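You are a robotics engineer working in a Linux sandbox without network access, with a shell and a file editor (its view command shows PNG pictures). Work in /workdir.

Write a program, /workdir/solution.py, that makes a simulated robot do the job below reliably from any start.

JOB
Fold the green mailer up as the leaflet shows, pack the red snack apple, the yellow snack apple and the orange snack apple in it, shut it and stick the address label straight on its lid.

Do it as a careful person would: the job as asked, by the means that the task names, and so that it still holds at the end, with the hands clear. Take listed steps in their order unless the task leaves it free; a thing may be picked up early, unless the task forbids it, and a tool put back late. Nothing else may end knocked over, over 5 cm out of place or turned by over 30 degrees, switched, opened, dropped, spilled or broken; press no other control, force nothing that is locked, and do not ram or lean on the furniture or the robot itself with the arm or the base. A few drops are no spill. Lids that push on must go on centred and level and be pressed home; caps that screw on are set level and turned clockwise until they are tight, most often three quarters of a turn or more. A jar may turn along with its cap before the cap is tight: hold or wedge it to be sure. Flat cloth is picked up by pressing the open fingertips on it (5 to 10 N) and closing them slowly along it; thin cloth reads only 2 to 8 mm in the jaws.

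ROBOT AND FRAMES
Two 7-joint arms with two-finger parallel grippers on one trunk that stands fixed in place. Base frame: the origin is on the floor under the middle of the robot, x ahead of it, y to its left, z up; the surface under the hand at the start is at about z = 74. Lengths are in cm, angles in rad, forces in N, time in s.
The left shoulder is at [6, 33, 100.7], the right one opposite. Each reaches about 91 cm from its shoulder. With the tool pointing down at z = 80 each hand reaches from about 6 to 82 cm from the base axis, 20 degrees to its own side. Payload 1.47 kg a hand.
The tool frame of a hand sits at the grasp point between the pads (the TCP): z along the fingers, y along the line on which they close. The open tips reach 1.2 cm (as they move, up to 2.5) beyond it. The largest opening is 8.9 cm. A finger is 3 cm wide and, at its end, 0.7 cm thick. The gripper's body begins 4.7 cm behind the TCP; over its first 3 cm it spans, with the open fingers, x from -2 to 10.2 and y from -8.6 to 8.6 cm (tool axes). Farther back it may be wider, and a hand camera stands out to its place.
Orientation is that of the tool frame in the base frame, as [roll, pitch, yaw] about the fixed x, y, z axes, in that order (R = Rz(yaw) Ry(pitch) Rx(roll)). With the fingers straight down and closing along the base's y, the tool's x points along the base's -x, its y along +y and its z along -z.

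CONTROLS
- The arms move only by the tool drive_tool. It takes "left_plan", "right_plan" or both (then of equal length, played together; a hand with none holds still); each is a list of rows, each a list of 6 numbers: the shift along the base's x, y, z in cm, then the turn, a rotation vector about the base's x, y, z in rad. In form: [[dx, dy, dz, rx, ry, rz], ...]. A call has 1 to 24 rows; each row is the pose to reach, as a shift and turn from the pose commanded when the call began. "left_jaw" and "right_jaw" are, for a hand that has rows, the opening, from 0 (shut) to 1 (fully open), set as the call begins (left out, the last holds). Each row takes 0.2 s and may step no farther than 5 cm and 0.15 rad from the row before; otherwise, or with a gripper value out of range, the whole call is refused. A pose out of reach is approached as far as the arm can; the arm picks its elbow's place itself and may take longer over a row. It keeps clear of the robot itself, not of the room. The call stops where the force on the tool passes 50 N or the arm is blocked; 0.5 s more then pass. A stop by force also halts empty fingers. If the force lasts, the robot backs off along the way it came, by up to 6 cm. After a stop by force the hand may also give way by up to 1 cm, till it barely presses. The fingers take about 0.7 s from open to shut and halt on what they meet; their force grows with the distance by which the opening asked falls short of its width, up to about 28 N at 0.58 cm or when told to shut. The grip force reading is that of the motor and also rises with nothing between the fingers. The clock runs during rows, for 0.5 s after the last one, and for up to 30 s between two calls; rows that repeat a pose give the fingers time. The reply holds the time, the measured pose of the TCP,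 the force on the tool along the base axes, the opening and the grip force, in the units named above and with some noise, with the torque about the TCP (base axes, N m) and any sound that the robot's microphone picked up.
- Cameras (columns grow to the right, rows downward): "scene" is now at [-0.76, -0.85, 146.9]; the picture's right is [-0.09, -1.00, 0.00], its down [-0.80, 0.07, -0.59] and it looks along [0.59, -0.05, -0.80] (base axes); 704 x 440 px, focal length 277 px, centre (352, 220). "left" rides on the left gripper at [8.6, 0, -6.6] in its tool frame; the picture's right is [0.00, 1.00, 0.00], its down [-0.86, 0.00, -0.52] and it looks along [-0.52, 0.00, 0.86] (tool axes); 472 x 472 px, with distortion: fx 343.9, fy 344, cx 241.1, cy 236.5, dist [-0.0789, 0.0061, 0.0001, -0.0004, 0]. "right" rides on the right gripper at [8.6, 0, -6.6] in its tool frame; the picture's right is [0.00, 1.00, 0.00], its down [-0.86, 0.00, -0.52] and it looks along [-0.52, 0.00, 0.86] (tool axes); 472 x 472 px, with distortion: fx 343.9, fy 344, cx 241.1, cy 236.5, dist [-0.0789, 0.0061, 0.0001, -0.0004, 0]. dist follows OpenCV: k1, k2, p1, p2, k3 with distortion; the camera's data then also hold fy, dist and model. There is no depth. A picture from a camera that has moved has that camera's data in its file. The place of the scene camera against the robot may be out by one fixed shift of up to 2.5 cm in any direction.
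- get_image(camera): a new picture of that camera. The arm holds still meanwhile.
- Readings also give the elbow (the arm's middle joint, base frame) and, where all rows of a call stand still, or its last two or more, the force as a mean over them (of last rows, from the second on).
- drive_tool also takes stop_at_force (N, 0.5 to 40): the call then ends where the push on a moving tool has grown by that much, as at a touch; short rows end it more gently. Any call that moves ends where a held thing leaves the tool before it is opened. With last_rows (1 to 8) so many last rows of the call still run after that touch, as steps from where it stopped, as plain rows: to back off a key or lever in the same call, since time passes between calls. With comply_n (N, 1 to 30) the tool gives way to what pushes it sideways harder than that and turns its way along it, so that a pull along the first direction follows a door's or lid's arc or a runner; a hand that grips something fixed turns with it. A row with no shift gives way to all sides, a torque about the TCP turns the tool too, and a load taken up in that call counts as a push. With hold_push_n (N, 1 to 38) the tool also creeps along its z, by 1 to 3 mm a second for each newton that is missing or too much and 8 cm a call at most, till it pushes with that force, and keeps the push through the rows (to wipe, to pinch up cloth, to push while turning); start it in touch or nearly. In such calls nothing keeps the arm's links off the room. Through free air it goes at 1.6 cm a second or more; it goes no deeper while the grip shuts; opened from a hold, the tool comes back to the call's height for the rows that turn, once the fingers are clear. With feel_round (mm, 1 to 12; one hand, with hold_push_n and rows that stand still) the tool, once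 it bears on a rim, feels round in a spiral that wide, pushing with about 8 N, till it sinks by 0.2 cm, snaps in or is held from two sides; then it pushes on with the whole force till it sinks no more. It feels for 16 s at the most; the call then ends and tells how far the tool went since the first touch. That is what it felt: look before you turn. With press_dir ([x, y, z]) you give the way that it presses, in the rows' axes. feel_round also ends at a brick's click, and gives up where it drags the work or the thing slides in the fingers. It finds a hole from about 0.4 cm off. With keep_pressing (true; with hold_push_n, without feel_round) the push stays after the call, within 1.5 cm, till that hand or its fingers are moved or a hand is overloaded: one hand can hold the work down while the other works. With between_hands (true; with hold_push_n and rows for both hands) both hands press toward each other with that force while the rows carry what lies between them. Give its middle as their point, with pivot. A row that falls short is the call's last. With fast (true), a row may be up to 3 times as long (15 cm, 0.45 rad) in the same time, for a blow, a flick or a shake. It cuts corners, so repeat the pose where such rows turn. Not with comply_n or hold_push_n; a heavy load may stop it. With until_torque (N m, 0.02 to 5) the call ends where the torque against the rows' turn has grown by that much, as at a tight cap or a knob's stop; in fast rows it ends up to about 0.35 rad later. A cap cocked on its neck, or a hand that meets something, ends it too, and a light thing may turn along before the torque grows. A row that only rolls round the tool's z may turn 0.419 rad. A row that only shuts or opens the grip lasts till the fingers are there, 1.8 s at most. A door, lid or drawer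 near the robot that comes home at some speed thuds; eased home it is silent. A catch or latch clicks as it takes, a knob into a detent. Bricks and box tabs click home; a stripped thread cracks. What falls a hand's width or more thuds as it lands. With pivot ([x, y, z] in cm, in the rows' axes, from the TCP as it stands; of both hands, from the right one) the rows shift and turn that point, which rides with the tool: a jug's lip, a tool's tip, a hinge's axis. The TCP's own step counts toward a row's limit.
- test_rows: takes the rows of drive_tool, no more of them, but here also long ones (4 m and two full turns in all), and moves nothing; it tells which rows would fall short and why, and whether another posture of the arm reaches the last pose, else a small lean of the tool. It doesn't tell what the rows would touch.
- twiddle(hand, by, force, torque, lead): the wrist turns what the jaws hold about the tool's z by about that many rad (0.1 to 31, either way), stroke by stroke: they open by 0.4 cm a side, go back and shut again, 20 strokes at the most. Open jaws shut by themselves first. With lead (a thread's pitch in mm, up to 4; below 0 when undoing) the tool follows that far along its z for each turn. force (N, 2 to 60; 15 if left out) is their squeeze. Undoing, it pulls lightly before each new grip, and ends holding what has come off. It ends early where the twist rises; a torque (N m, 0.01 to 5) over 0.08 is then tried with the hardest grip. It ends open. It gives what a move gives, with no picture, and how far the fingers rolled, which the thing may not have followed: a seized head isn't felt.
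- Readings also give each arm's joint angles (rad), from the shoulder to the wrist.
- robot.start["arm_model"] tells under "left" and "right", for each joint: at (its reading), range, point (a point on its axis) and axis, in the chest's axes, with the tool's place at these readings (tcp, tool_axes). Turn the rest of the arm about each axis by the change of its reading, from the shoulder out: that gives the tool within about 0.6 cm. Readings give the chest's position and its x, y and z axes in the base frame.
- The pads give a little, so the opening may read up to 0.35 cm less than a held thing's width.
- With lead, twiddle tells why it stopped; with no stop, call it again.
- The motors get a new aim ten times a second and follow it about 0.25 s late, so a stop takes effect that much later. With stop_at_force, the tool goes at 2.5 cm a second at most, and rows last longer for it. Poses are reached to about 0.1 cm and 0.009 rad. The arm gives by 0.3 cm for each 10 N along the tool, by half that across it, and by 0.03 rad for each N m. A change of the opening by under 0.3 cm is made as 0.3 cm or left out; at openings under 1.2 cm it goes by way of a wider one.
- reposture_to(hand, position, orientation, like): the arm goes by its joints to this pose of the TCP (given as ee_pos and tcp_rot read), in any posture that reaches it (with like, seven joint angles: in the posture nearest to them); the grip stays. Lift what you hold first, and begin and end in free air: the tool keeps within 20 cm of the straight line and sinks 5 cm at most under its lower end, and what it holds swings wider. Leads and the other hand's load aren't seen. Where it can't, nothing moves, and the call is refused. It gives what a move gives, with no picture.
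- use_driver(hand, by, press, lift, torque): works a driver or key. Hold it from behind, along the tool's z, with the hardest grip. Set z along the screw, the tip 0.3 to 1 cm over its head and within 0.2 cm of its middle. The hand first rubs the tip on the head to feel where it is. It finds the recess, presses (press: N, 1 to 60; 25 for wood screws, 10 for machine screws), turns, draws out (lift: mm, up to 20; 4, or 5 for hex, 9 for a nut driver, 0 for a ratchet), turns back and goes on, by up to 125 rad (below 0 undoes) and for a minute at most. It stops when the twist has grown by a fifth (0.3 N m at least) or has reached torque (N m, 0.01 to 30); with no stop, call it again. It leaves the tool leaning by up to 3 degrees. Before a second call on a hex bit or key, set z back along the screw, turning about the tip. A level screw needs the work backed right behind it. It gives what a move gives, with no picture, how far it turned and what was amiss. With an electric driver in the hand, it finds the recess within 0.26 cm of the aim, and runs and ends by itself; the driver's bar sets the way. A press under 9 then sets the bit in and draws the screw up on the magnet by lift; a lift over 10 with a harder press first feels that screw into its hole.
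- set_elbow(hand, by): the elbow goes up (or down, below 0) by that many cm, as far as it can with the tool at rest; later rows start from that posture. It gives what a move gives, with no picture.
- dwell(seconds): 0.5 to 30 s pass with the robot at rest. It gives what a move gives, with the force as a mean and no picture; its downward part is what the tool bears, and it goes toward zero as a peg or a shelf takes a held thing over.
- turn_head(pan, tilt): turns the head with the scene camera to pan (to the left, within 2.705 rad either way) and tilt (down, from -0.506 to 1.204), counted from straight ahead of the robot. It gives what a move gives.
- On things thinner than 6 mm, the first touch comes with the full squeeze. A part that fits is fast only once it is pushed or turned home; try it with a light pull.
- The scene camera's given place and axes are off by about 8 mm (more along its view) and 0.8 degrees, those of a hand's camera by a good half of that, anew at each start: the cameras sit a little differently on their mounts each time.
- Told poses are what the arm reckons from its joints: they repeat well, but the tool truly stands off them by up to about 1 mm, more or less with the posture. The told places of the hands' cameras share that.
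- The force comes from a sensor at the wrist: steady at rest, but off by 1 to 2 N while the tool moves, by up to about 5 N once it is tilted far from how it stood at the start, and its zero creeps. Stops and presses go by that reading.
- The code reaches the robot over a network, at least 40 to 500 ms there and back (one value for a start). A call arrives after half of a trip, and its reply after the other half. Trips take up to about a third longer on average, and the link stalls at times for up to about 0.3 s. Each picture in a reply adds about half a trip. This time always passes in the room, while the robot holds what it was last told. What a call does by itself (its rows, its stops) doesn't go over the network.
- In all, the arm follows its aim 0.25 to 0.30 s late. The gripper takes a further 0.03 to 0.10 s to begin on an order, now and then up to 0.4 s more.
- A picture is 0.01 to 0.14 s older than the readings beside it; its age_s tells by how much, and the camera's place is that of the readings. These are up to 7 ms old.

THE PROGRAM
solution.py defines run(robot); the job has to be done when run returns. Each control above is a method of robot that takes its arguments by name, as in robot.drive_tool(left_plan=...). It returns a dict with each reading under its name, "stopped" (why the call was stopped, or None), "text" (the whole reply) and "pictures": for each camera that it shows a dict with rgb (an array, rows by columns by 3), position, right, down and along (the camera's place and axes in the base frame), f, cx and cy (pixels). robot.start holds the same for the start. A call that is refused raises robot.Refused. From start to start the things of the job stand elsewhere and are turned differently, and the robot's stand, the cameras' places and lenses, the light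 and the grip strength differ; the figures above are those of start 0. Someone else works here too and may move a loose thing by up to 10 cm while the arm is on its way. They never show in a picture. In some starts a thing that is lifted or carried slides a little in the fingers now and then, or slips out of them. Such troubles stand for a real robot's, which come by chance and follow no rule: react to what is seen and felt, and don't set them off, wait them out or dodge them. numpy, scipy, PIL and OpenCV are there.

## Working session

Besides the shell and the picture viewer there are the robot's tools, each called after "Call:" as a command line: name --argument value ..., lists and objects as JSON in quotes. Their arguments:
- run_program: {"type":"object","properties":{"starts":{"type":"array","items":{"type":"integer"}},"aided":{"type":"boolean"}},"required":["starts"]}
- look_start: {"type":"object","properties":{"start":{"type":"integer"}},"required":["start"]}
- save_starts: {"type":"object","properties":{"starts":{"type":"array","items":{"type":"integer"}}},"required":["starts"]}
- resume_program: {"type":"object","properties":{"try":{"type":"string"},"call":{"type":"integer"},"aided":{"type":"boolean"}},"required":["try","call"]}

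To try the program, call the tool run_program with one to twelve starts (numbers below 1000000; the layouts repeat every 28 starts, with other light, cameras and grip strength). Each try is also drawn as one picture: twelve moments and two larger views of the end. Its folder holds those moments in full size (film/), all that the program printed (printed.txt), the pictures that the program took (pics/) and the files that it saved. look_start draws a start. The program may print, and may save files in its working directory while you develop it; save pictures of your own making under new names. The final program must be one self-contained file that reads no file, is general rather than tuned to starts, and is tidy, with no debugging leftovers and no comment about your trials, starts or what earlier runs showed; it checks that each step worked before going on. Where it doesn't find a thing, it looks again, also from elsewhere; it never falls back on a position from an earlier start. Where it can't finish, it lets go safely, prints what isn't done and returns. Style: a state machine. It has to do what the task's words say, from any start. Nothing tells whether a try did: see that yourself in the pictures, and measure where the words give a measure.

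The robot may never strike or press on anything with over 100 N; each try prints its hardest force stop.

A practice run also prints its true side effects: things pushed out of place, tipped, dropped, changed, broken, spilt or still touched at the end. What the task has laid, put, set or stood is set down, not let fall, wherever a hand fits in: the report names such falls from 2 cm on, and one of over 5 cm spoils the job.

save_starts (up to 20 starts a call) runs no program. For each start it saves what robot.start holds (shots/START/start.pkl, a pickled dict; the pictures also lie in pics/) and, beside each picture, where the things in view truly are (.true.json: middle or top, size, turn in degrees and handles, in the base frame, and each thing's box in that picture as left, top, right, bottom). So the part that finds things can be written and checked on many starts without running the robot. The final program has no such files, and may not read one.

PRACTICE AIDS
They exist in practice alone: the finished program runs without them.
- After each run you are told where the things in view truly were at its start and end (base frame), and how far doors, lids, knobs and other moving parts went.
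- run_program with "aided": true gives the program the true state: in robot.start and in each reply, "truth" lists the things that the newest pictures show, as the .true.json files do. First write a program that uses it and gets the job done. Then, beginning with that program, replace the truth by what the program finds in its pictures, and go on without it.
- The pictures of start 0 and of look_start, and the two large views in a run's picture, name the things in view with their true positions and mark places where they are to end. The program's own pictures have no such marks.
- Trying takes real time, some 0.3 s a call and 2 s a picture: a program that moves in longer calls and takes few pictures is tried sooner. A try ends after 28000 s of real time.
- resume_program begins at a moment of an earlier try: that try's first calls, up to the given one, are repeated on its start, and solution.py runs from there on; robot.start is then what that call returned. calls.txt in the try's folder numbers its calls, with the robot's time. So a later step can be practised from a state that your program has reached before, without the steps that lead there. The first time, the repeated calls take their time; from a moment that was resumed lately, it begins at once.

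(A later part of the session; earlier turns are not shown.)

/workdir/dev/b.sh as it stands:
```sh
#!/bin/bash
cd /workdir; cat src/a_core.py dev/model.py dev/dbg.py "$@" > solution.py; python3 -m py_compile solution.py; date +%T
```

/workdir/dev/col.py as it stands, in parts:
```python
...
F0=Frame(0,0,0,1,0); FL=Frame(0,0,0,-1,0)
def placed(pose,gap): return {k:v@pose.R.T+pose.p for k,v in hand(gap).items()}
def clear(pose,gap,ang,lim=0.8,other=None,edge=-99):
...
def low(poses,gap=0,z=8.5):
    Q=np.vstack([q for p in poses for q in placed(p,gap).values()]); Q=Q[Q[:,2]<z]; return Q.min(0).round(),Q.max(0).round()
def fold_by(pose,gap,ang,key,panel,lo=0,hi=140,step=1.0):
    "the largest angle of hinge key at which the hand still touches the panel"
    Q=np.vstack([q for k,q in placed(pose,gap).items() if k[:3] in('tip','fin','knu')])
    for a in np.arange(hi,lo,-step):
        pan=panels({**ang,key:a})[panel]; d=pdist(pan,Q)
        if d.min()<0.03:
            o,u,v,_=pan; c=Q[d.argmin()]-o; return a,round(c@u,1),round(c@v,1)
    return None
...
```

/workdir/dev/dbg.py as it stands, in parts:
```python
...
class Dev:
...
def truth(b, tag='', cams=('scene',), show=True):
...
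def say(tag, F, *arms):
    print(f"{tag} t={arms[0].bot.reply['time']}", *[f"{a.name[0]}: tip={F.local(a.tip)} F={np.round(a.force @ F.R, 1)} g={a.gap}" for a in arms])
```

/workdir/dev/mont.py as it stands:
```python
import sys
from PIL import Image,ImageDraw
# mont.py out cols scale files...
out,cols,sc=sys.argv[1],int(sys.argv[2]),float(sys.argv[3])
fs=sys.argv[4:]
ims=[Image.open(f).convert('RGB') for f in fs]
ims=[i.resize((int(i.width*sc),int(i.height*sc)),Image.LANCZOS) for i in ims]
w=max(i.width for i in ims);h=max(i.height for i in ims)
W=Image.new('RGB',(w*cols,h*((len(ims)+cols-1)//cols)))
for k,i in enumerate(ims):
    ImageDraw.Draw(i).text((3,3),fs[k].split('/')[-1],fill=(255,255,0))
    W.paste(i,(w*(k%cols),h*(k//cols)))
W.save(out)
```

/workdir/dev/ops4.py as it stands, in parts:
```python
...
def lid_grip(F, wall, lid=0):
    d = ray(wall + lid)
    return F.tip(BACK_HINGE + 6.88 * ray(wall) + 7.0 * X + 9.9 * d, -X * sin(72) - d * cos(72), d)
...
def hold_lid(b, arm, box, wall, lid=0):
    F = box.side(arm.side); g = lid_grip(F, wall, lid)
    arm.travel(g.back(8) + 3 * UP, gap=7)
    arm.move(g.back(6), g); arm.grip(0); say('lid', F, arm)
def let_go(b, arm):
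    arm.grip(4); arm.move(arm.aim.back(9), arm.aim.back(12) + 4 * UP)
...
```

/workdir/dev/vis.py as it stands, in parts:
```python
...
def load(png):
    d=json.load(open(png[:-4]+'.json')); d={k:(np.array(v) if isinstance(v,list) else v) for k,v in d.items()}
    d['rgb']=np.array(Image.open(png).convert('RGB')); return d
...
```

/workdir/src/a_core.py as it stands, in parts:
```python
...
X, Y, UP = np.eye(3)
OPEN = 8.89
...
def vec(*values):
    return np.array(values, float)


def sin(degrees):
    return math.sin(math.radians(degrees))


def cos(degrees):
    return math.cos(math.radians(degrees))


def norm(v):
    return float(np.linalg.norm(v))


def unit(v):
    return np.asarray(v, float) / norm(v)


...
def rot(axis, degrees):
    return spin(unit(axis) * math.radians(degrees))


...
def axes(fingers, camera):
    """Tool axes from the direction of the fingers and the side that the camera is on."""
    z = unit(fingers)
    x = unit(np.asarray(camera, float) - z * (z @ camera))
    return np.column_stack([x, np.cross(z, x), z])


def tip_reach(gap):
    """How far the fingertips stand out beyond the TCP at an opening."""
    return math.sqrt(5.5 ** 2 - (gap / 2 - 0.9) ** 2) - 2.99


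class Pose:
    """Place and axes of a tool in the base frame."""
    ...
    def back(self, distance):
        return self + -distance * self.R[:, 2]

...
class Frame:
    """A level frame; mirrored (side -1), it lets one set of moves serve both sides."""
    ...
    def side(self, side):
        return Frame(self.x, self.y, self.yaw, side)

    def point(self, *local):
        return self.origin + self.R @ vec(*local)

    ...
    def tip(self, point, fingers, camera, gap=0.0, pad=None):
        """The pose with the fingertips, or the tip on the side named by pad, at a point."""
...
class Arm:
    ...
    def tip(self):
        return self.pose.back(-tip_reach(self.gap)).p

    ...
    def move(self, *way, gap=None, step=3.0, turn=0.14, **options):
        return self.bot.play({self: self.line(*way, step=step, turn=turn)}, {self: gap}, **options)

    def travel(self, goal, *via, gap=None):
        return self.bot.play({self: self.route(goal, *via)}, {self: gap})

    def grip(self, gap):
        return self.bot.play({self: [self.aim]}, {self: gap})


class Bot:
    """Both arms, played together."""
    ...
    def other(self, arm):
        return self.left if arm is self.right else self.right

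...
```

View /workdir/runs/036_start7/film.png

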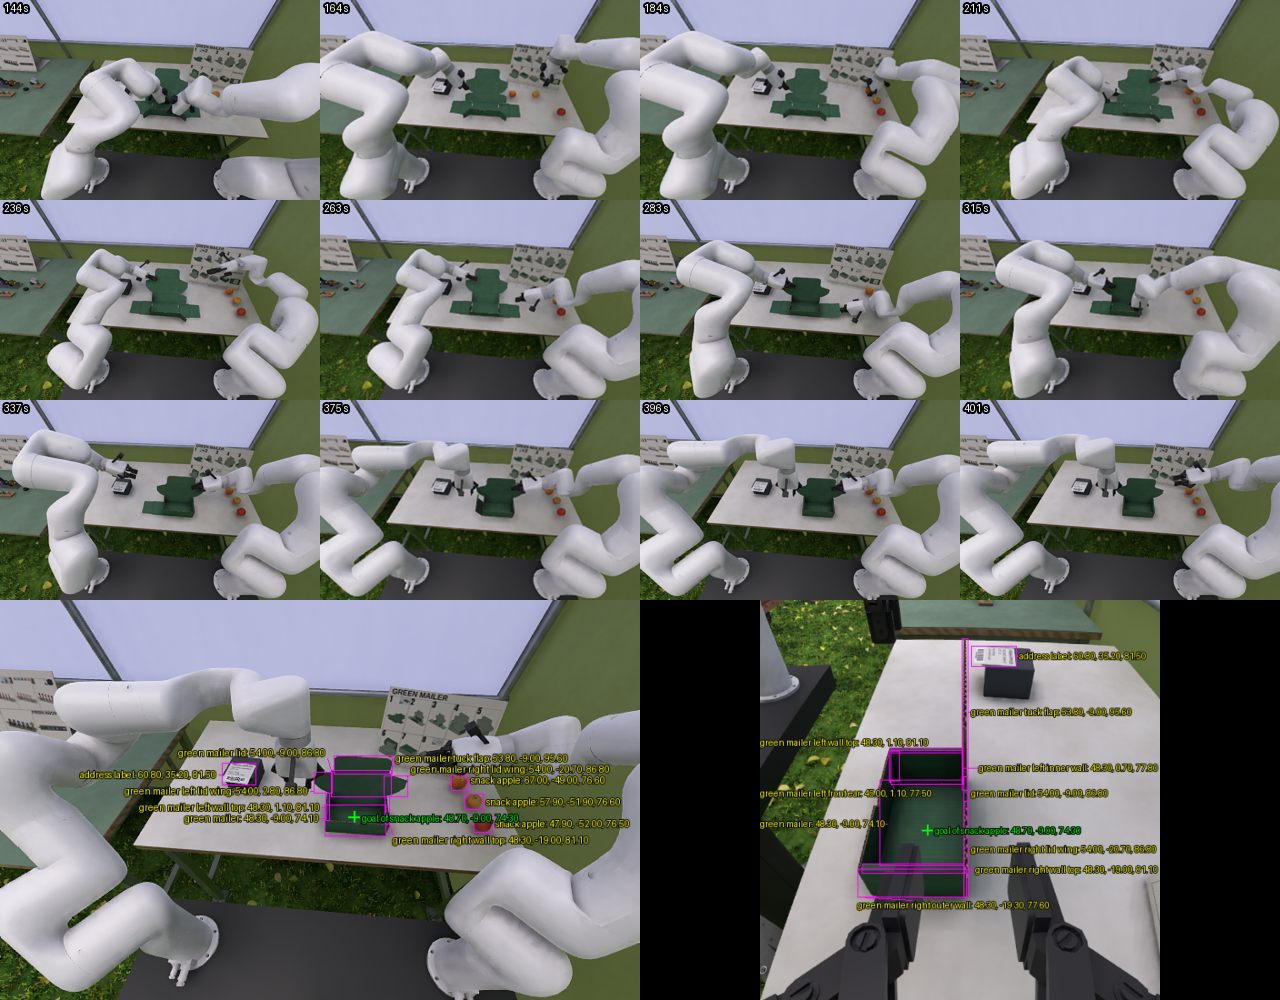

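```bash
cd /workdir && cat runs/036_start7/printed.txt | cut -c1-200 | head -50; tail -12 runs/036_start7/calls.txt | cut -c1-150; ls runs/036_start7/pics | tail -20
```

```text
lid t=194.9 r: tip=[ 6.97 16.19 13.37] F=[ 0.1 -0.  -0.1] g=0.33
ANG H1 (48.1, -9.0, 74.2, -90.0, 0) back=52 tuck flap=1
front flat t=207.2 l: tip=[ 6.23 -4.79  2.24] F=[-0.7  2.1 -0.1] g=0.0 r: tip=[-6.94 16.11 13.31] F=[-0.2 -2.2  0. ] g=0.33
ANG  (47.4, -9.3, 74.3, -89.0, 1) LfrontE=172 front=81 lid=2 tuck flap=1
back flat t=216.1 l: tip=[6.29 7.15 4.22] F=[ 2.  -4.   5.1] g=0.0 r: tip=[-7.15 16.37 13.3 ] F=[-2.4  2.4  0. ] g=0.27
ANG  (48.1, -9.1, 74.5, -91.0, 3) LbackE=172 LfrontE=93 back=52 lid=4
ANG rest (48.1, -9.0, 74.2, -90.0, 0) LbackE=95 LfrontE=93
lid t=230.2 l: tip=[ 7.01 16.26 13.38] F=[-1.3  0.5 -0.3] g=0.33
ANG H2 (48.1, 0.0, 74.2, -90.0, 0) LbackE=95 LfrontE=93 back=52
front flat t=250.5 l: tip=[-6.97 16.2  13.4 ] F=[ 1.2 -1.7 -0.3] g=0.27 r: tip=[ 6.19 -4.84  2.16] F=[0.2 1.8 0.2] g=0.0
ANG  (47.7, 0.3, 74.3, -91.0, 1) LbackE=95 RfrontE=172 front=77
back flat t=259.4 l: tip=[-7.17 16.4  13.35] F=[-0.7  2.4 -0.3] g=0.33 r: tip=[6.25 7.06 4.19] F=[ 2.8 -4.2  6.6] g=0.0
ANG  (48.1, 0.1, 74.7, -89.0, 4) LbackE=95 RbackE=172 RfrontE=92 Router=1 back=52 lid=4
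ANG rest (48.1, 0.1, 74.2, -90.0, 0) LbackE=95 RbackE=95 RfrontE=92
ANG nudged (48.2, 0.0, 74.2, -90.0, 0) LbackE=95 RbackE=95 RfrontE=92 front=87
ANG lifted (48.3, 0.1, 77.9, -90.0, 1) LbackE=95 RbackE=95 RfrontE=92 back=53 lid=-2
upright t=282.9 l: tip=[ 6.97  5.96 16.86] F=[-1.   0.1  9.1] g=0.33
ANG upright (48.1, 0.0, 74.2, -91.0, 0) LbackE=95 LfrontE=93 RbackE=95 RfrontE=92 Rinner=4 Router=8 Rtop=4 lid=3
curl t=290.3 l: tip=[-6.97  5.97 16.85] F=[ 1.7 -0.1  8.7] g=0.33 r: tip=[ 5.67 -1.04  6.44] F=[-0.4 -0.1  4.9] g=0.0
ANG curl (48.0, 0.1, 74.1, -91.0, 0) RbackE=95 RfrontE=92 Rinner=20 Router=90 Rtop=99 front=87 lid=3
deep t=313.3 l: tip=[-6.99  5.98 16.85] F=[ 1.5 -0.3  8.5] g=0.33 r: tip=[ 8.75 -1.03  0.92] F=[-0.9 -0.3  1.7] g=3.72
ANG  (48.1, 0.0, 74.1, -90.0, 0) RbackE=91 RfrontE=90 Rinner=58 Router=90 Rtop=99 back=89 front=87 lid=3
0.01, -0.01, 100.7]|chest axes: [[1.0, 0.0, 0.0001], [0.0, 1.0, 0.0], [-0.0001, 0.0, 1.0]]|head pan, tilt: [0.08, 0.906]
0.01, -0.01, 100.7]|chest axes: [[1.0, 0.0, 0.0002], [0.0, 1.0, 0.0], [-0.0002, 0.0, 1.0]]|head pan, tilt: [0.08, 0.906]
0.02, -0.01, 100.7]|chest axes: [[1.0, 0.0, 0.0002], [0.0, 1.0, 0.0], [-0.0002, 0.0, 1.0]]|head pan, tilt: [0.08, 0.906]
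shut t=319.4 l: tip=[-6.91  5.97 16.82] F=[ 2.  -0.2  8.8] g=0.27 r: tip=[ 9.98 -0.91  1.02] F=[-1.3  0.5  3.3] g=0.93
  !! heard: click, click
ANG left alone (48.1, -0.1, 74.2, -90.0, 0) LbackE=95 LfrontE=93 Rtop=80 back=89 lid=3
eased t=325.2 l: tip=[-7.01  7.   16.88] F=[ 1.2 -1.  -1.2] g=0.33
lid t=332.0 r: tip=[ 6.95  6.98 16.86] F=[-0.  -1.4  0.3] g=0.27
ANG H3 (48.4, -8.9, 74.3, -90.0, 1) RbackE=90 RfrontE=90 Rinner=99 Router=90 Rtop=80 back=89 front=88
ANG lifted (48.5, -8.7, 78.3, -90.0, 1) RbackE=90 Rinner=99 Router=90 Rtop=80
upright t=354.8 r: tip=[ 6.96  5.85 16.83] F=[-0.1  0.3  7. ] g=0.33
ANG upright (48.2, -8.9, 74.2, -90.0, 1) LfrontE=93 Linner=4 Louter=9 Ltop=4 Rinner=99 Router=90 Rtop=81
curl t=362.2 l: tip=[ 5.74 -0.91  6.46] F=[-0.7 -0.9  3.5] g=0.0 r: tip=[-6.95  5.82 16.83] F=[-0.3 -0.1  6.7] g=0.27
ANG curl (48.2, -8.9, 74.1, -90.0, 0) LbackE=95 LfrontE=93 Linner=15 Louter=90 Ltop=99 front=88
deep t=385.6 l: tip=[ 8.83 -0.99  0.96] F=[-1.1  0.8  1.3] g=3.75 r: tip=[-6.95  5.84 16.85] F=[-0.2 -0.   8.8] g=0.33
ANG  (48.3, -8.9, 74.1, -90.0, 0) LbackE=93 LfrontE=92 Linner=56 Louter=90 Ltop=99 back=90 front=88
0.02, -0.01, 100.7]|chest axes: [[1.0, 0.0, 0.0002], [0.0, 1.0, 0.0], [-0.0002, 0.0, 1.0]]|head pan, tilt: [0.08, 0.906]
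0.01, -0.01, 100.7]|chest axes: [[1.0, 0.0, 0.0001], [0.0, 1.0, 0.0], [-0.0001, 0.0, 1.0]]|head pan, tilt: [0.08, 0.906]
0.01, -0.01, 100.7]|chest axes: [[1.0, 0.0, 0.0001], [0.0, 1.0, 0.0], [-0.0001, 0.0, 1.0]]|head pan, tilt: [0.08, 0.906]
shut t=390.8 l: tip=[10.15 -0.94  1.03] F=[ 2.3 -1.2  5.1] g=0.93 r: tip=[-6.98  5.85 16.84] F=[-0.4  0.6  8.4] g=0.27
  !! heard: click, click
ANG left alone (48.3, -9.0, 74.2, -90.0, 0) Ltop=80 RfrontE=90 Rinner=99 Router=90 Rtop=81 back=90 lid=1
ANG box (48.3, -9.0, 74.1, -90.0, 0) LfrontE=90 Linner=99 Louter=90 Ltop=80 Router=90 Rtop=81 lid=1
201 388.2 s drive_tool
202 389.2 s drive_tool
203 390.8 s drive_tool
204 392.6 s drive_tool
205 395.2 s drive_tool
206 395.4 s get_image
207 395.7 s get_image
208 397.9 s drive_tool
209 399.8 s drive_tool
210 400.1 s get_image
211 400.4 s get_image
212 400.8 s get_image
218_left.json
218_left.png
224_left.json
224_left.png
226_scene.json
226_scene.png
229_left.json
229_left.png
240_left.json
240_left.png
248_left.json
248_left.png
249_scene.json
249_scene.png
252_scene.json
252_scene.png
253_left.json
253_left.png
254_right.json
254_right.png
```

```bash
cd /workdir && cat dev/col.py && cat dev/mock.py
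```

```text
exec(open('src/a_core.py').read()); exec(open('dev/model.py').read())
np.set_printoptions(precision=2, suppress=True, linewidth=170)
A=vec
from scipy.spatial import cKDTree
K={h:Kinematics(m,A(0,0,100.7)) for h,m in MODEL.items()}
def boxpts(lo,hi,d=0.5):
    g=[np.linspace(a,b,max(2,int((b-a)/d)+2)) for a,b in zip(lo,hi)]
    P=np.stack(np.meshgrid(*g),-1).reshape(-1,3); on=((P==lo)|(P==hi)).any(1); return P[on]
def prism(poly,hx,d=0.3):
    poly=np.array(poly,float); out=[]
    for a,b in zip(poly,np.roll(poly,-1,0)):
        for t in np.linspace(0,1,int(np.linalg.norm(b-a)/d)+2):
            for x in np.linspace(-hx,hx,9): out.append((x,*(a+(b-a)*t)))
    return np.array(out)
def cyl(r,z0,z1):
    return np.array([(r*math.cos(a),r*math.sin(a),z) for a in np.linspace(0,6.28,40) for z in np.arange(z0,z1+.1,0.7)])
import functools
@functools.cache
def hand(gap):
    t=tip_reach(gap); g=gap/2; H={}
    for s,n in ((1,'+'),(-1,'-')):
        m=A(1,s,1)
        H['tip'+n]=prism([(g,t),(g+.7,t),(g+1.0,t-2.5),(g,t-2.5)],1.5)*m
        H['fin'+n]=prism([(g,t-2.6),(g+1.0,t-2.6),(g+2.2,t-4.3),(g+3.7,t-5.8),(g+3.7,t-6.9),(g+.4,t-5.2),(g,t-4)],1.6)*m
        H['knu'+n]=prism([(g+3.8,t-5.9),(max(g+4.1,5.5),-7),(max(g+2.5,5.5),-9),(4,-10.2),(1.3,-7.6),(g+.4,t-5)],1.9)*m
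    H['body']=np.r_[boxpts((-2,-4.2,-10),(2,4.2,-5.2)),cyl(3.9,-15,-8.5)]
    H['cam']=np.r_[boxpts((6.5,-2.3,-10),(10.2,2.3,-4.7)),boxpts((3,-2,-15),(8,2,-10))]
    H['wrist']=cyl(4.6,-30,-15)
    return H
def panels(a):
    g=lambda k:a.get(k,0); P={}
    def add(n,o,u,v,poly): P[n]=(o,u,v,np.array(poly,np.float32))
    R=lambda x,y0,y1:[(-x,y0),(x,y0),(x,y1),(-x,y1)]
    EAR=[(0,.2),(5.5,.4),(5.5,5),(3.1,6.4),(0,6.6)]
    add('base',A(0,0,.15),X,Y,R(10.33,-5.9,5.9))
    for n,s in (('front',-1),('back',1)):
        t=g(n); o=A(0,s*5.9,.15); d=A(0,s*cos(t),sin(t)); nn=A(0,-s*sin(t),cos(t)); add(n,o,X,d,R(10,0,6.9))
        for m,k in (('L',-1),('R',1)):
            e=g(m+n[0]); add(m+n[0]+'ear',o+k*10*X,k*X*cos(e)+nn*sin(e),d,EAR)
    o=o+6.88*d; t+=g('lid'); d=A(0,cos(t),sin(t)); nn=A(0,-sin(t),cos(t)); add('lid',o,X,d,R(9.2,0,11.49))
    for m,k in (('L',-1),('R',1)):
        e=g(m+'w'); add(m+'wing',o+k*9.2*X,k*X*cos(e)+nn*sin(e),d,[(0,.2),(2.3,.8),(4.5,2.4),(6,4.9),(6,8.7),(0,10.8)])
    o=o+11.49*d; t+=g('tuck'); add('tuck',o,X,A(0,cos(t),sin(t)),R(8.7,0,6.33))
    for m,k in (('L',-1),('R',1)):
        o=A(k*10.33,0,.15); t=0
        for n,l,w in (('1',6.9,5.95),('2',.68,5.6),('3',6.85,5.5)):
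            t+=g(m+n); d=A(k*cos(t),0,sin(t)); add(m+n,o,Y,d,R(w,0,l)); o=o+l*d
    return P
def pdist(pan,Q):
    o,u,v,poly=pan; n=np.cross(u,v); L=(Q-o)@np.column_stack([u,v,n]); p=L[:,:2]
    a=poly; b=np.roll(poly,-1,0); e=b-a; w=p[:,None]-a; t=np.clip((w*e).sum(-1)/(e*e).sum(-1),0,1)
    d=np.linalg.norm(w-t[...,None]*e,axis=-1).min(1); cr=e[:,0]*w[...,1]-e[:,1]*w[...,0]
    d[(cr>=0).all(1)|(cr<=0).all(1)]=0
    return np.hypot(d,L[:,2])-.15
F0=Frame(0,0,0,1,0); FL=Frame(0,0,0,-1,0)
def placed(pose,gap): return {k:v@pose.R.T+pose.p for k,v in hand(gap).items()}
def clear(pose,gap,ang,lim=0.8,other=None,edge=-99):
    H=placed(pose,gap); P=panels(ang); out=[]
    for n,pan in P.items():
        d,k=min((pdist(pan,Q).min(),k) for k,Q in H.items())
        if d<lim: out.append(f'{k}/{n}:{d:.1f}')
    for k,Q in H.items():
        m=Q[:,1]>edge
        if m.any() and Q[m,2].min()<lim: out.append(f'{k}/table:{Q[m,2].min():.1f}')
    if other:
        d=cKDTree(np.vstack(list(placed(*other).values()))).query(np.vstack(list(H.values())))[0].min(); out.append(f'hands:{d:.1f}')
    return ' '.join(out)
def low(poses,gap=0,z=8.5):
    Q=np.vstack([q for p in poses for q in placed(p,gap).values()]); Q=Q[Q[:,2]<z]; return Q.min(0).round(),Q.max(0).round()
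def fold_by(pose,gap,ang,key,panel,lo=0,hi=140,step=1.0):
    "the largest angle of hinge key at which the hand still touches the panel"
    Q=np.vstack([q for k,q in placed(pose,gap).items() if k[:3] in('tip','fin','knu')])
    for a in np.arange(hi,lo,-step):
        pan=panels({**ang,key:a})[panel]; d=pdist(pan,Q)
        if d.min()<0.03:
            o,u,v,_=pan; c=Q[d.argmin()]-o; return a,round(c@u,1),round(c@v,1)
    return None
def draw(hands,ang,s=9):
    ims=[]
    for U,V in ((X,UP),(Y,UP),(X,Y)):
        im=np.full((380,480,3),255,np.uint8); f=lambda Q:np.c_[240+s*Q@U,(330 if V is UP else 230)-s*Q@V].astype(np.int32)
        for (pose,gap),c in zip(hands,((200,80,0),(0,0,200))):
            for p in f(np.vstack(list(placed(pose,gap).values()))): cv2.circle(im,tuple(p),0,c)
        for o,u,v,poly in panels(ang).values(): cv2.polylines(im,[f(o+poly[:,:1]*u+poly[:,1:]*v)],True,(0,130,0),1)
        ims.append(im)
    return np.hstack(ims)
def check(fn,places=((45,0),(55,0),(55,-20),(45,-20)),hands=('left','right'),yaw=-90):
    for h in hands:
      for x,y in places:
        way=fn(Frame(x,y,yaw,1 if h=='right' else -1)); k=K[h]; q=k.posture(way[0])
        if q is None: print(h,(x,y),'no start'); continue
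        qs=[]; w=0
        for a,c in zip(way,way[1:]+way[-1:]):
            for p in a.steps_to(c,3,0.15):
                q,e=k.refine(p,q,7); qs.append(q); w=max(w,e)
        qs=np.array(qs); print(h,(x,y),f'err={w:.3f}',' '.join(f'J{i+1}[{qs[:,i].min():.1f},{qs[:,i].max():.1f}]' for i in (3,4,5,6)))
# kinematic mock: python3 dev/mock.py RUN CALL  (start state from a run's call) runs solution.py
import sys, json, re, math, numpy as np, runpy
from scipy.spatial.transform import Rotation
S = runpy.run_path('solution.py')
Kin, Pose, spin, turn_between, MODEL = S['Kinematics'], S['Pose'], S['spin'], S['turn_between'], S['MODEL']
class Mock:
    class Refused(Exception): pass
    def __init__(s, poses):
        s.K = {h: Kin(MODEL[h], np.array([0, 0, 100.7])) for h in MODEL}; s.P = dict(poses); s.t = 0; s.gap = {'left': 0, 'right': 0}
        s.q = {h: s.K[h].posture(s.P[h]) for h in MODEL}; s.start = s.rep(); s.n = 0; s.log = []
    def rep(s):
        d = {'time': round(s.t, 1), 'stopped': None, 'text': '', 'chest position': [0, 0, 100.7], 'truth': []}
        for h in s.P:
            d.update({h + '_ee_pos': s.P[h].p, h + '_tcp_rot': Rotation.from_matrix(s.P[h].R).as_euler('xyz'), h + '_wrist_force': [0, 0, 13], h + '_moment': [0, 0, 0],
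                      h + '_finger_gap': max(s.gap[h], 0.3), h + '_joint angles': s.q[h].copy()})
        return d
    def get_image(s, camera): return {'text': '', 'truth': [], 'pictures': {}}
    def drive_tool(s, **kw):
        s.n += 1; out = []; P0 = dict(s.P); st = {h: [] for h in s.P}; near = 99
        n = max(len(kw.get(h + '_plan', [])) for h in s.P)
        for i in range(n):
            for h in s.P:
                if h + '_plan' not in kw: continue
                r = np.array(kw[h + '_plan'][i]); p = Pose(P0[h].p + r[:3], spin(r[3:]) @ P0[h].R)
                assert np.linalg.norm(p.p - s.P[h].p) <= 5.0001 and np.linalg.norm(turn_between(s.P[h].R, p.R)) <= .15001, ('row too long', s.n, i)
                s.P[h] = p; s.q[h], e = s.K[h].refine(p, s.q[h], 5); st[h].append(np.r_[s.q[h], e])
                if h + '_jaw' in kw: s.gap[h] = kw[h + '_jaw'] * 8.89
            pts = {}
            for h in s.P:
                c = s.K[h].chain(s.q[h])[1]; P = s.P[h]
                pts[h] = np.array([P.back(d).p for d in (8, 12, 16, 20, 25)] + [c[4], (c[4] + c[3]) / 2, P.back(8).p + 6 * P.R[:, 0]])
            near = min(near, np.linalg.norm(pts['left'][:, None] - pts['right'], axis=-1).min())
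        s.t += .2 * n + .6
        for h, a in st.items():
            if not a: continue
            a = np.array(a); warn = '!' * int(a[:, 5].min() < .2 or np.abs(a[:, 6]).max() > 2.95 or a[:, 7].max() > .02 or np.abs(a[:, 4]).max() > 2.5 or near < 14)
            if warn or VERB: out.append(f'{warn}{h[0]} J3 {np.abs(a[:,2]).max():.1f} J4 {a[:,3].max():.1f} J5[{a[:,4].min():.1f},{a[:,4].max():.1f}] J6[{a[:,5].min():.2f},{a[:,5].max():.1f}] J7[{a[:,6].min():.1f},{a[:,6].max():.1f}] e={a[:,7].max():.3f}')
        if out:
            import traceback
            where = [f'{f.name}:{f.lineno}' for f in traceback.extract_stack() if f.filename.endswith('solution.py') and f.name not in ('play', 'move', 'travel', 'call', 'grip')][-1]
            print(f'   #{s.n} {where} n={n} near={near:.0f}', *out)
        return s.rep()
VERB = '-v' in sys.argv
if __name__ == '__main__':
    ax = S['axes']
    m = Mock({'left': Pose([40, 22, 98], ax((0, 0, -1), (0, 1, 0))), 'right': Pose([41, -5, 82], ax((0, 0, -1), (0, -1, 0)))})
    S['run'](m); print('time', m.t, 'calls', m.n)
```

```bash
cd /workdir && cat > dev/t1.py <<'E'
exec(open('dev/col.py').read().replace('def low(','def lowz('))
B=dict(front=90,back=90,Lf=90,Rf=90,Lb=90,Rb=90,L1=90,L2=80,L3=100,R1=90,R2=80,R3=100)
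def ap(pose,gap,cs):
    Q=np.vstack(list(placed(pose,gap).values())); return [round(np.linalg.norm(Q-c,axis=1).min()-2.75,1) for c in cs]
def put(c,f,gap,depth=0.8):
    R=axes(f,-Y); return Pose(vec(*c)+R[:,2]*(depth-tip_reach(gap)),R)
g=6.2
C=[(0,2.7,2.95),(-3.7,-1.8,2.95),(3.7,-1.8,2.95)]
for l in (8,12,16): print('back',l,clear(put(C[0],(0,sin(l),-cos(l)),g),g,B,1.2))
for l in (0,5,10):
    print('front',l,clear(put(C[1],(-sin(l),0,-cos(l)),g),g,B,1.2),ap(put(C[1],(-sin(l),0,-cos(l)),g),g,C[:1]), '|',clear(put(C[2],(sin(l),0,-cos(l)),g),g,B,1.2),ap(put(C[2],(sin(l),0,-cos(l)),g),g,C[:2]))
E
python3 dev/t1.py; cat shots/7/pics/*scene.true.json | python3 -c "
import json,sys
for t in json.load(sys.stdin):
    if 'apple' in t['name'] or 'label' in t['name'] or 'inside' in t['name']: print(t)
" | cut -c1-400
```

```text
back 8 cam/front:0.5 body/lid:0.6 wrist/tuck:0.8
back 12 cam/front:0.1
back 16 cam/front:0.0
front 0 fin+/Lfear:0.5 fin+/L1:0.4 fin+/L2:-0.1 fin+/L3:-0.1 [np.float64(0.3)] | fin-/Rfear:0.5 fin-/R1:0.4 fin-/R2:-0.1 fin-/R3:-0.1 [np.float64(0.3), np.float64(0.7)]
front 5 fin+/Lfear:1.1 fin+/L1:1.0 fin+/L2:0.4 fin+/L3:0.4 [np.float64(0.3)] | fin-/Rfear:1.1 fin-/R1:1.0 fin-/R2:0.4 fin-/R3:0.4 [np.float64(0.3), np.float64(0.6)]
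front 10 fin+/L2:1.0 fin+/L3:1.0 [np.float64(0.3)] | fin-/R2:1.0 fin-/R3:1.0 [np.float64(0.3), np.float64(0.2)]Traceback (most recent call last):
  File "<string>", line 4, in <module>
    if 'apple' in t['name'] or 'label' in t['name'] or 'inside' in t['name']: print(t)
                  ~^^^^^^^^
TypeError: string indices must be integers, not 'str'
```

```bash
cd /workdir && python3 dev/mont.py dev/m.png 2 1.4 runs/036_start7/pics/253_left.png runs/036_start7/pics/254_right.png
```

```text
(no output)
```

View /workdir/dev/m.png

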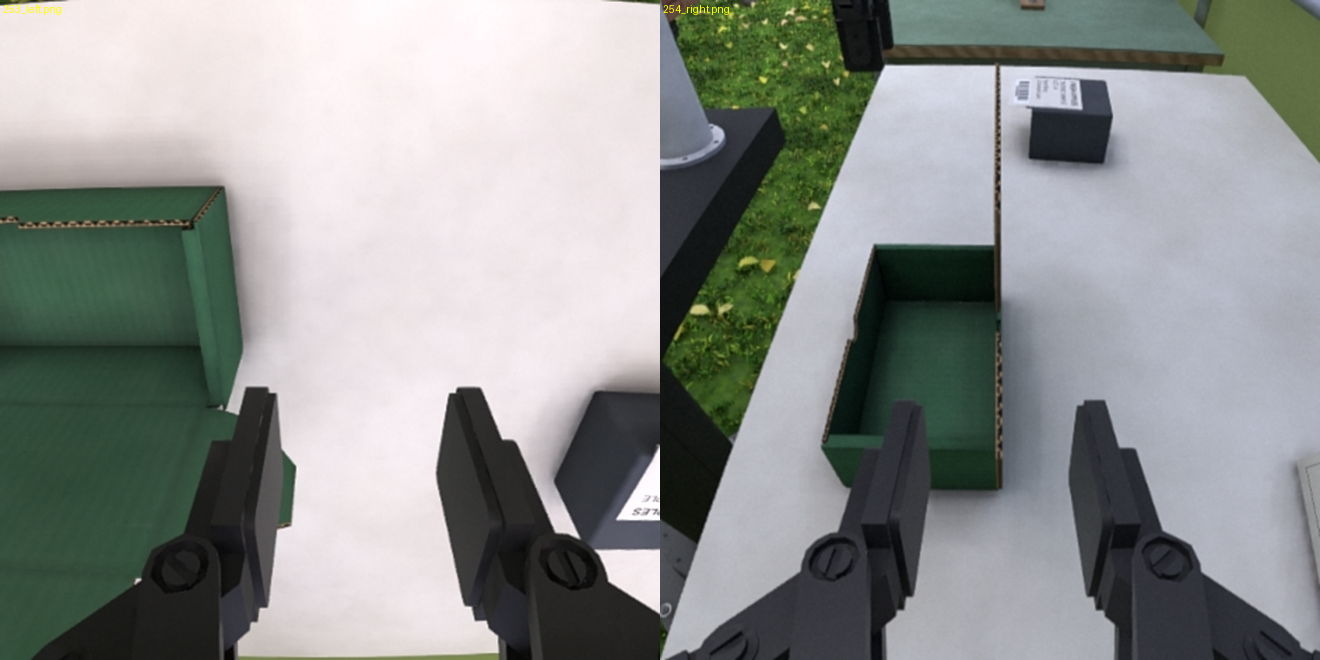

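```bash
cd /workdir && cat > dev/ops5.py <<'E'
LID_HINGE = vec(0, 5.9, 7.03)
def lid_axes(beta):
    "along the lid from its hinge, and out of its top"
    return vec(0, -cos(beta), sin(beta)), vec(0, sin(beta), cos(beta))
def corner(F, point, outward, fingers, camera, gap=0.0):
    "closed fingertips with their leading corner on a face"
    R = axes(fingers, camera)
    lead = 1.45 * R[:, 0] * np.clip(8 * R[:, 0] @ outward, -1, 1) + 0.7 * R[:, 1] * np.clip(8 * R[:, 1] @ outward, -1, 1)
    return F.tip(vec(*point) + lead, fingers, camera)
def pack(b, arm, box, at, slot):
    x, y = slot; f = unit(vec(0.05 * x, 0.05 * (y > 0), -1))
    R = axes(box.along(*f), box.along(0, -1, 0)); Rp = rot(UP, -90) @ R
    off = -0.7 * (y < 0)
    pick = Pose(vec(*at, 76.6) + Rp[:, 2] * (0.9 - tip_reach(5.3)) - off * Rp[:, 0], Rp)
    put = Pose(box.point(x, y + off, 2.6 + 0.3 + 0.1) + R[:, 2] * (0.9 - tip_reach(5.3)), R)
    arm.travel(pick + 12 * UP, gap=OPEN); arm.move(pick); arm.grip(0); g = arm.gap
    arm.move(pick + 13 * UP, step=4)
    over = put.back(9) + box.along(0, -2, 2)
    arm.travel(over, over.p + box.along(8, -4, 0)); arm.move(put.back(6), put.back(1.5)); arm.move(put, step=0.8); say('put', box, arm)
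    arm.grip(g + 0.7); arm.move(put.back(6), over); print(g, truth(b, 'packed', (arm.name,)).get('A'))
def wing_pose(F, a, off=0.0):
    fingers = vec(-sin(60), 0.15 * np.interp(a, (40, 130), (0, 1)), -cos(60)); R = axes(fingers, -Y)
    along, outward = vec(cos(a), -sin(a), 0), vec(sin(a), cos(a), 0)
    half = 1.5 * abs(R[:, 0] @ outward) + 0.7 * abs(R[:, 1] @ outward)
    return F.tip(LID_HINGE + 9.2 * X + 5.8 * UP + np.interp(a, (0, 90, 180), (4.8, 4.0, 4.8)) * along + (0.15 + half + off) * outward, fingers, -Y)
def flat_wing(b, arm, box):
    F = box.side(arm.side)
    arm.travel(wing_pose(F, 0, 2) + F.along(6, 0, 3), gap=0)
    arm.move(wing_pose(F, 0, 2), wing_pose(F, 0, 0.5))
    arm.move(*[wing_pose(F, a) for a in range(0, 166, 15)], wing_pose(F, 176), step=1.4)
    arm.move(wing_pose(F, 180, -0.3), step=0.4, stop_at_force=4); say('wing flat', F, *b.arms); truth(b, '', (arm.name,))
    arm.move(*[wing_pose(F, a) for a in (165, 140, 115, 90, 70)], wing_pose(F, 70) + F.along(4, 0, 2)); truth(b, 'rest', (arm.name,))
def side_pinch(F, beta, x=6.2, gap=0.6, behind=0.0):
    d, n = lid_axes(beta)
    return F.tip(LID_HINGE + x * X + 8.0 * d + (0.15 + behind) * n, -X * sin(80) - d * cos(80), d, gap, n)
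def pinch_wing(b, arm, box):
    F = box.side(arm.side)
    arm.travel(side_pinch(F, 90, 14, 5.4, 0.8), gap=5.4)
    arm.move(side_pinch(F, 90, 10, 5.4, 0.8), side_pinch(F, 90, 6.2, 5.4, 0.8), step=1.3)
    for g in (4.2, 3.0, 1.8): arm.move(side_pinch(F, 90, 6.2, g, 0.3), gap=g)
    arm.move(side_pinch(F, 90), gap=0); say('pinch', F, *b.arms); truth(b, '', (arm.name,))
def tuck_pose(F, a, off=0.0):
    d, n = lid_axes(90 - a)
    return corner(F, LID_HINGE + 11.49 * UP + 3.5 * X + np.interp(a, (0, 60), (5.0, 4.6)) * d + (0.15 + off) * n, n, vec(-sin(45), 0, -cos(45)), -Y)
def crease_tuck(b, arm, box):
    F = box.side(arm.side)
    arm.travel(tuck_pose(F, 0, 2) + F.along(3, 0, 5), F.point(17, 3, 27))
    arm.move(tuck_pose(F, 0, 2), tuck_pose(F, 0, 0.5))
    arm.move(*[tuck_pose(F, a) for a in range(0, 61, 15)], step=1.4); say('tuck 60', F, *b.arms); truth(b, '', (arm.name,))
    arm.move(*[tuck_pose(F, a) for a in (75, 90, 103, 115)], step=1.4); say('tuck', F, *b.arms); truth(b, '', (arm.name,))
    arm.move(*[tuck_pose(F, a) for a in (90, 65, 40)], tuck_pose(F, 40) + F.along(12, 0, 4)); truth(b, 'rest', (arm.name,))
def crease_lid(b, arm, box):
    F = box.side(arm.side)
    arm.move(*[side_pinch(F, a) for a in range(80, 29, -10)], step=1.2); say('lid down', F, arm); truth(b, '', (arm.name, 'scene'))
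    arm.move(*[side_pinch(F, a) for a in (40, 50, 60)], step=1.2)
    for g in (1.8, 3.0, 4.0): arm.move(side_pinch(F, 60, 6.2, g, 0.4), gap=g)
    arm.move(side_pinch(F, 60, 14, 4.0, 0.4), side_pinch(F, 60, 17, 4.0, 0.4) + 5 * UP, step=2); truth(b, 'lid rest', (arm.name, 'scene'))
def backstop(F, off=0.0):
    return corner(F, (0.5, 6.15 + off, 5.6), Y, vec(-0.6, -0.4, -0.7), Y)
def cap(F, y, z, gap):
    "front fingertip's low corner at y, z"
    return F.tip((-0.5, y, z + 0.62), (-sin(25), 0, -cos(25)), X, gap, -Y)
def tuck_point(beta, tau, r):
    d, n = lid_axes(beta - tau)
    return (LID_HINGE + 11.49 * lid_axes(beta)[0] + r * d + 0.15 * n)[1:]
CAP = [(62, 50, 4.6), (55, 62, 4.6), (47, 70, 4.6), (42, 82, 4.6), (41, 94, 4.6), (41, 105, 4.5), (38, 114, 4.3), (33, 115, 4.2), (28, 112, 4.0)]
def shut(b, arm, box):
    o = b.other(arm); F, G = box.side(arm.side), box.side(o.side); g = 6.3
    o.travel(backstop(G, 4) + G.along(3, 0, 6), gap=0); o.move(backstop(G, 2), backstop(G))
    way = [cap(F, *tuck_point(*p), g) for p in CAP]
    arm.travel(way[0] + 5 * UP, F.point(16, -2, 24), gap=g)
    arm.move(*way[:5], step=1.2); say('cap', F, *b.arms); truth(b, '', (arm.name,))
    arm.move(*way[5:7], step=1.0); say('cap', F, *b.arms); truth(b, '', (arm.name,))
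    arm.move(*way[7:], step=1.0); say('cap', F, *b.arms); truth(b, '', (arm.name,))
    arm.move(way[-1] + F.along(0, -2, 0.3), step=1.0); say('eased', F, *b.arms); truth(b, '', (arm.name,))
    arm.move(arm.aim + F.along(0, 0, 8)); truth(b, 'tucked', (arm.name, 'scene'))
    top = lambda a: corner(F, LID_HINGE + 9.8 * lid_axes(a)[0] + 0.15 * lid_axes(a)[1], lid_axes(a + 5)[1], vec(-sin(25), 0, -cos(25)), X)
    arm.move(top(45), gap=0); arm.move(top(30), top(20), top(10), top(4), step=1.2)
    arm.move(top(-6), step=0.5, stop_at_force=10); say('pressed', F, *b.arms); truth(b, '', (arm.name,))
    arm.move(arm.aim + F.along(3, 0, 12)); o.move(backstop(G, 3) + G.along(3, 0, 8)); truth(b, 'shut', (arm.name, 'scene', o.name))
E
cat > dev/r.py <<'E'
def run(robot):
    b = Bot(Dev(robot)); L, R = b.arms
    box = Frame(48.3, -9.0, -90)
    L.move(L.aim + 10 * Y)
    for at, slot in (((47.9, -52.0), (-4.4, 1.4)), ((57.9, -51.9), (4.4, 1.4)), ((67, -49), (0, -2.2))): pack(b, R, box, at, slot)
    R.move(R.aim + box.along(22, 0, 8))
    hold_lid(b, L, box, 90); flat_wing(b, R, box); pinch_wing(b, R, box); let_go(b, L)
    flat_wing(b, L, box); crease_tuck(b, L, box); crease_lid(b, R, box); shut(b, R, box)
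E
dev/b.sh dev/ops4.py dev/ops5.py dev/r.py; python3 dev/mock.py | grep '#'
cat > dev/t1.py <<'E'
exec(open('dev/col.py').read().replace('def low(','def lowz('))
exec(open('dev/ops4.py').read());exec(open('dev/ops5.py').read())
B=dict(front=90,back=90,Lf=90,Rf=90,Lb=90,Rb=90,L1=90,L2=80,L3=100,R1=90,R2=80,R3=100)
hl=(lid_grip(FL,90),0.3)
for a in (0,30,60,90,120,150,172): print('wing',a,clear(wing_pose(F0,a),0,{**B,'Rw':a},.6,hl),fold_by(wing_pose(F0,a),0,B,'Rw','Rwing',hi=180))
for x,g in ((10,5.4),(6.2,5.4),(6.2,3)): print('pinch',x,g,fold_by(side_pinch(F0,90,x,g,.8),g,B,'Rw','Rwing',hi=180))
hr=(side_pinch(F0,90),0.6); B2={**B,'Rw':178,'Lw':93}
for a in (0,30,60,90,103,115): print('tuck',a,clear(tuck_pose(FL,a),0,{**B2,'tuck':a},.8,hr),fold_by(tuck_pose(FL,a),0,B2,'tuck','tuck'),'|',clear(*hr,{**B2,'tuck':a},.8))
for a in (50,40,30,25): print('lid',a,clear(side_pinch(F0,a),.6,{**B2,'tuck':60,'lid':90-a},.8))
print(clear(side_pinch(F0,60,6.2,4,.4),4,{**B2,'tuck':60,'lid':30},.8))
B3={**B,'Rw':93,'Lw':93}; bs=(backstop(FL),0); print('stop',clear(*bs,{**B3,'lid':30,'tuck':60},1))
for p in CAP: print(p,tuck_point(*p),tuck_point(p[0],p[1],6.33),clear(cap(F0,*tuck_point(*p),6.3),6.3,{**B3,'lid':90-p[0],'tuck':p[1]},1.5,bs))
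E
python3 dev/t1.py
```

```text
11:36:03
   #29 run:462 n=8 near=44 !r J3 0.1 J4 2.4 J5[-0.0,-0.0] J6[0.90,1.1] J7[-3.1,-2.6] e=0.000
   #55 crease_tuck:423 n=5 near=32 !l J3 0.0 J4 2.2 J5[0.9,1.2] J6[1.05,1.1] J7[2.5,3.1] e=0.000
   #56 crease_tuck:424 n=3 near=28 !l J3 0.0 J4 1.8 J5[0.9,0.9] J6[0.92,1.0] J7[3.0,3.1] e=0.000
   #57 crease_tuck:425 n=5 near=27 !l J3 0.0 J4 2.0 J5[0.9,1.0] J6[0.83,0.9] J7[3.0,3.0] e=0.000
   #59 crease_tuck:427 n=8 near=27 !l J3 0.1 J4 2.1 J5[0.9,1.1] J6[0.77,1.1] J7[2.9,3.0] e=0.000
   #60 crease_lid:430 n=12 near=40 !r J3 0.0 J4 2.4 J5[1.3,1.5] J6[1.48,1.5] J7[-3.9,-2.7] e=0.000
   #61 crease_lid:431 n=6 near=40 !r J3 0.0 J4 2.4 J5[1.4,1.5] J6[1.49,1.5] J7[-3.8,-3.2] e=0.000
   #62 crease_lid:432 n=1 near=40 !r J3 0.0 J4 2.3 J5[1.4,1.4] J6[1.49,1.5] J7[-3.2,-3.2] e=0.000
   #63 crease_lid:432 n=1 near=40 !r J3 0.0 J4 2.3 J5[1.4,1.4] J6[1.49,1.5] J7[-3.2,-3.2] e=0.000
   #64 crease_lid:432 n=1 near=40 !r J3 0.0 J4 2.3 J5[1.4,1.4] J6[1.48,1.5] J7[-3.2,-3.2] e=0.000
   #65 crease_lid:433 n=7 near=42 !r J3 0.0 J4 2.3 J5[1.2,1.4] J6[1.51,1.7] J7[-3.2,-3.1] e=0.000
wing 0 tip+/Rwing:-0.0 hands:20.8 None
wing 30 tip+/Rwing:-0.0 hands:20.7 (np.float64(30.0), np.float64(5.0), np.float64(6.4))
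wing 60 tip+/Rwing:-0.0 hands:19.3 (np.float64(60.0), np.float64(5.4), np.float64(6.4))
wing 90 tip+/Rwing:0.0 hands:16.9 (np.float64(90.0), np.float64(5.5), np.float64(6.3))
wing 120 tip+/Rwing:-0.0 hands:15.2 (np.float64(120.0), np.float64(3.1), np.float64(6.5))
wing 150 tip+/Rwing:0.0 hands:13.3 (np.float64(150.0), np.float64(3.9), np.float64(6.5))
wing 172 tip+/Rwing:-0.0 hands:12.0 (np.float64(172.0), np.float64(4.7), np.float64(6.5))
pinch 10 5.4 (np.float64(85.0), np.float64(5.0), np.float64(9.1))
pinch 6.2 5.4 (np.float64(127.0), np.float64(5.4), np.float64(8.7))
pinch 6.2 3 (np.float64(150.0), np.float64(3.8), np.float64(9.5))
tuck 0 fin+/tuck:-0.1 hands:11.7 (np.float64(1.0), np.float64(-6.0), np.float64(6.1)) | fin+/lid:-0.0 fin+/Rwing:0.0
tuck 30 tip+/tuck:-0.0 hands:11.1 (np.float64(30.0), np.float64(-3.5), np.float64(4.8)) | fin+/lid:-0.0 fin+/Rwing:0.0
tuck 60 tip+/tuck:-0.0 hands:10.0 (np.float64(60.0), np.float64(-3.5), np.float64(4.6)) | fin+/lid:-0.0 fin+/Rwing:0.0
tuck 90 tip+/tuck:-0.0 hands:9.2 (np.float64(90.0), np.float64(-3.5), np.float64(6.1)) | fin+/lid:-0.0 fin+/Rwing:0.0
tuck 103 tip+/tuck:-0.0 hands:9.3 (np.float64(103.0), np.float64(-3.5), np.float64(4.6)) | fin+/lid:-0.0 fin+/Rwing:0.0
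tuck 115 tip+/tuck:-0.0 hands:9.1 (np.float64(115.0), np.float64(-3.5), np.float64(4.6)) | fin+/lid:-0.0 fin+/Rwing:0.0 fin-/tuck:0.4
lid 50 tip+/lid:-0.0 fin+/Rwing:0.0
lid 40 fin+/lid:-0.0 fin+/Rwing:0.0
lid 30 tip+/lid:-0.0 fin+/Rwing:0.0
lid 25 tip+/lid:-0.0 fin+/Rwing:0.0 fin-/R1:0.6 fin-/R2:0.6
fin+/lid:0.4 fin+/Rwing:0.4
stop tip+/back:0.1 tip+/lid:0.5
(62, 50, 4.6) [-3.96 18.28] [-5.65 18.64] tip+/tuck:-0.1 hands:7.3
(55, 62, 4.6) [-5.27 16.03] [-6.99 15.82] tip-/lid:1.0 tip+/tuck:-0.0 hands:7.6
(47, 70, 4.6) [-6.23 13.77] [-7.82 13.1 ] tip-/lid:0.2 tip+/tuck:-0.0 hands:7.6
(42, 82, 4.6) [-6.26 11.88] [-7.58 10.76] tip-/lid:-0.1 cam/Rwing:0.9 tip+/tuck:-0.0 hands:6.7
(41, 94, 4.6) [-5.66 10.98] [-6.7  9.6] tip-/lid:-0.1 cam/Rwing:0.3 tip+/tuck:-0.0 hands:5.8
(41, 105, 4.5) [-4.88 10.59] [-5.68  8.94] tip-/lid:-0.1 cam/Rwing:0.0 cam/tuck:-0.0 hands:5.0
(38, 114, 4.3) [-4.34  9.97] [-4.83  8.  ] tip-/lid:-0.1 cam/Rwing:-0.0 tip+/tuck:-0.0 hands:4.4
(33, 115, 4.2) [-4.47  9.15] [-4.77  7.04] cam/lid:-0.1 cam/Rwing:-0.0 cam/tuck:-0.0 hands:4.1
(28, 112, 4.0) [-4.81  8.46] [-5.06  6.14] tip+/front:1.3 tip-/lid:-0.1 cam/Rwing:-0.0 tip+/tuck:-0.0 hands:4.1
```

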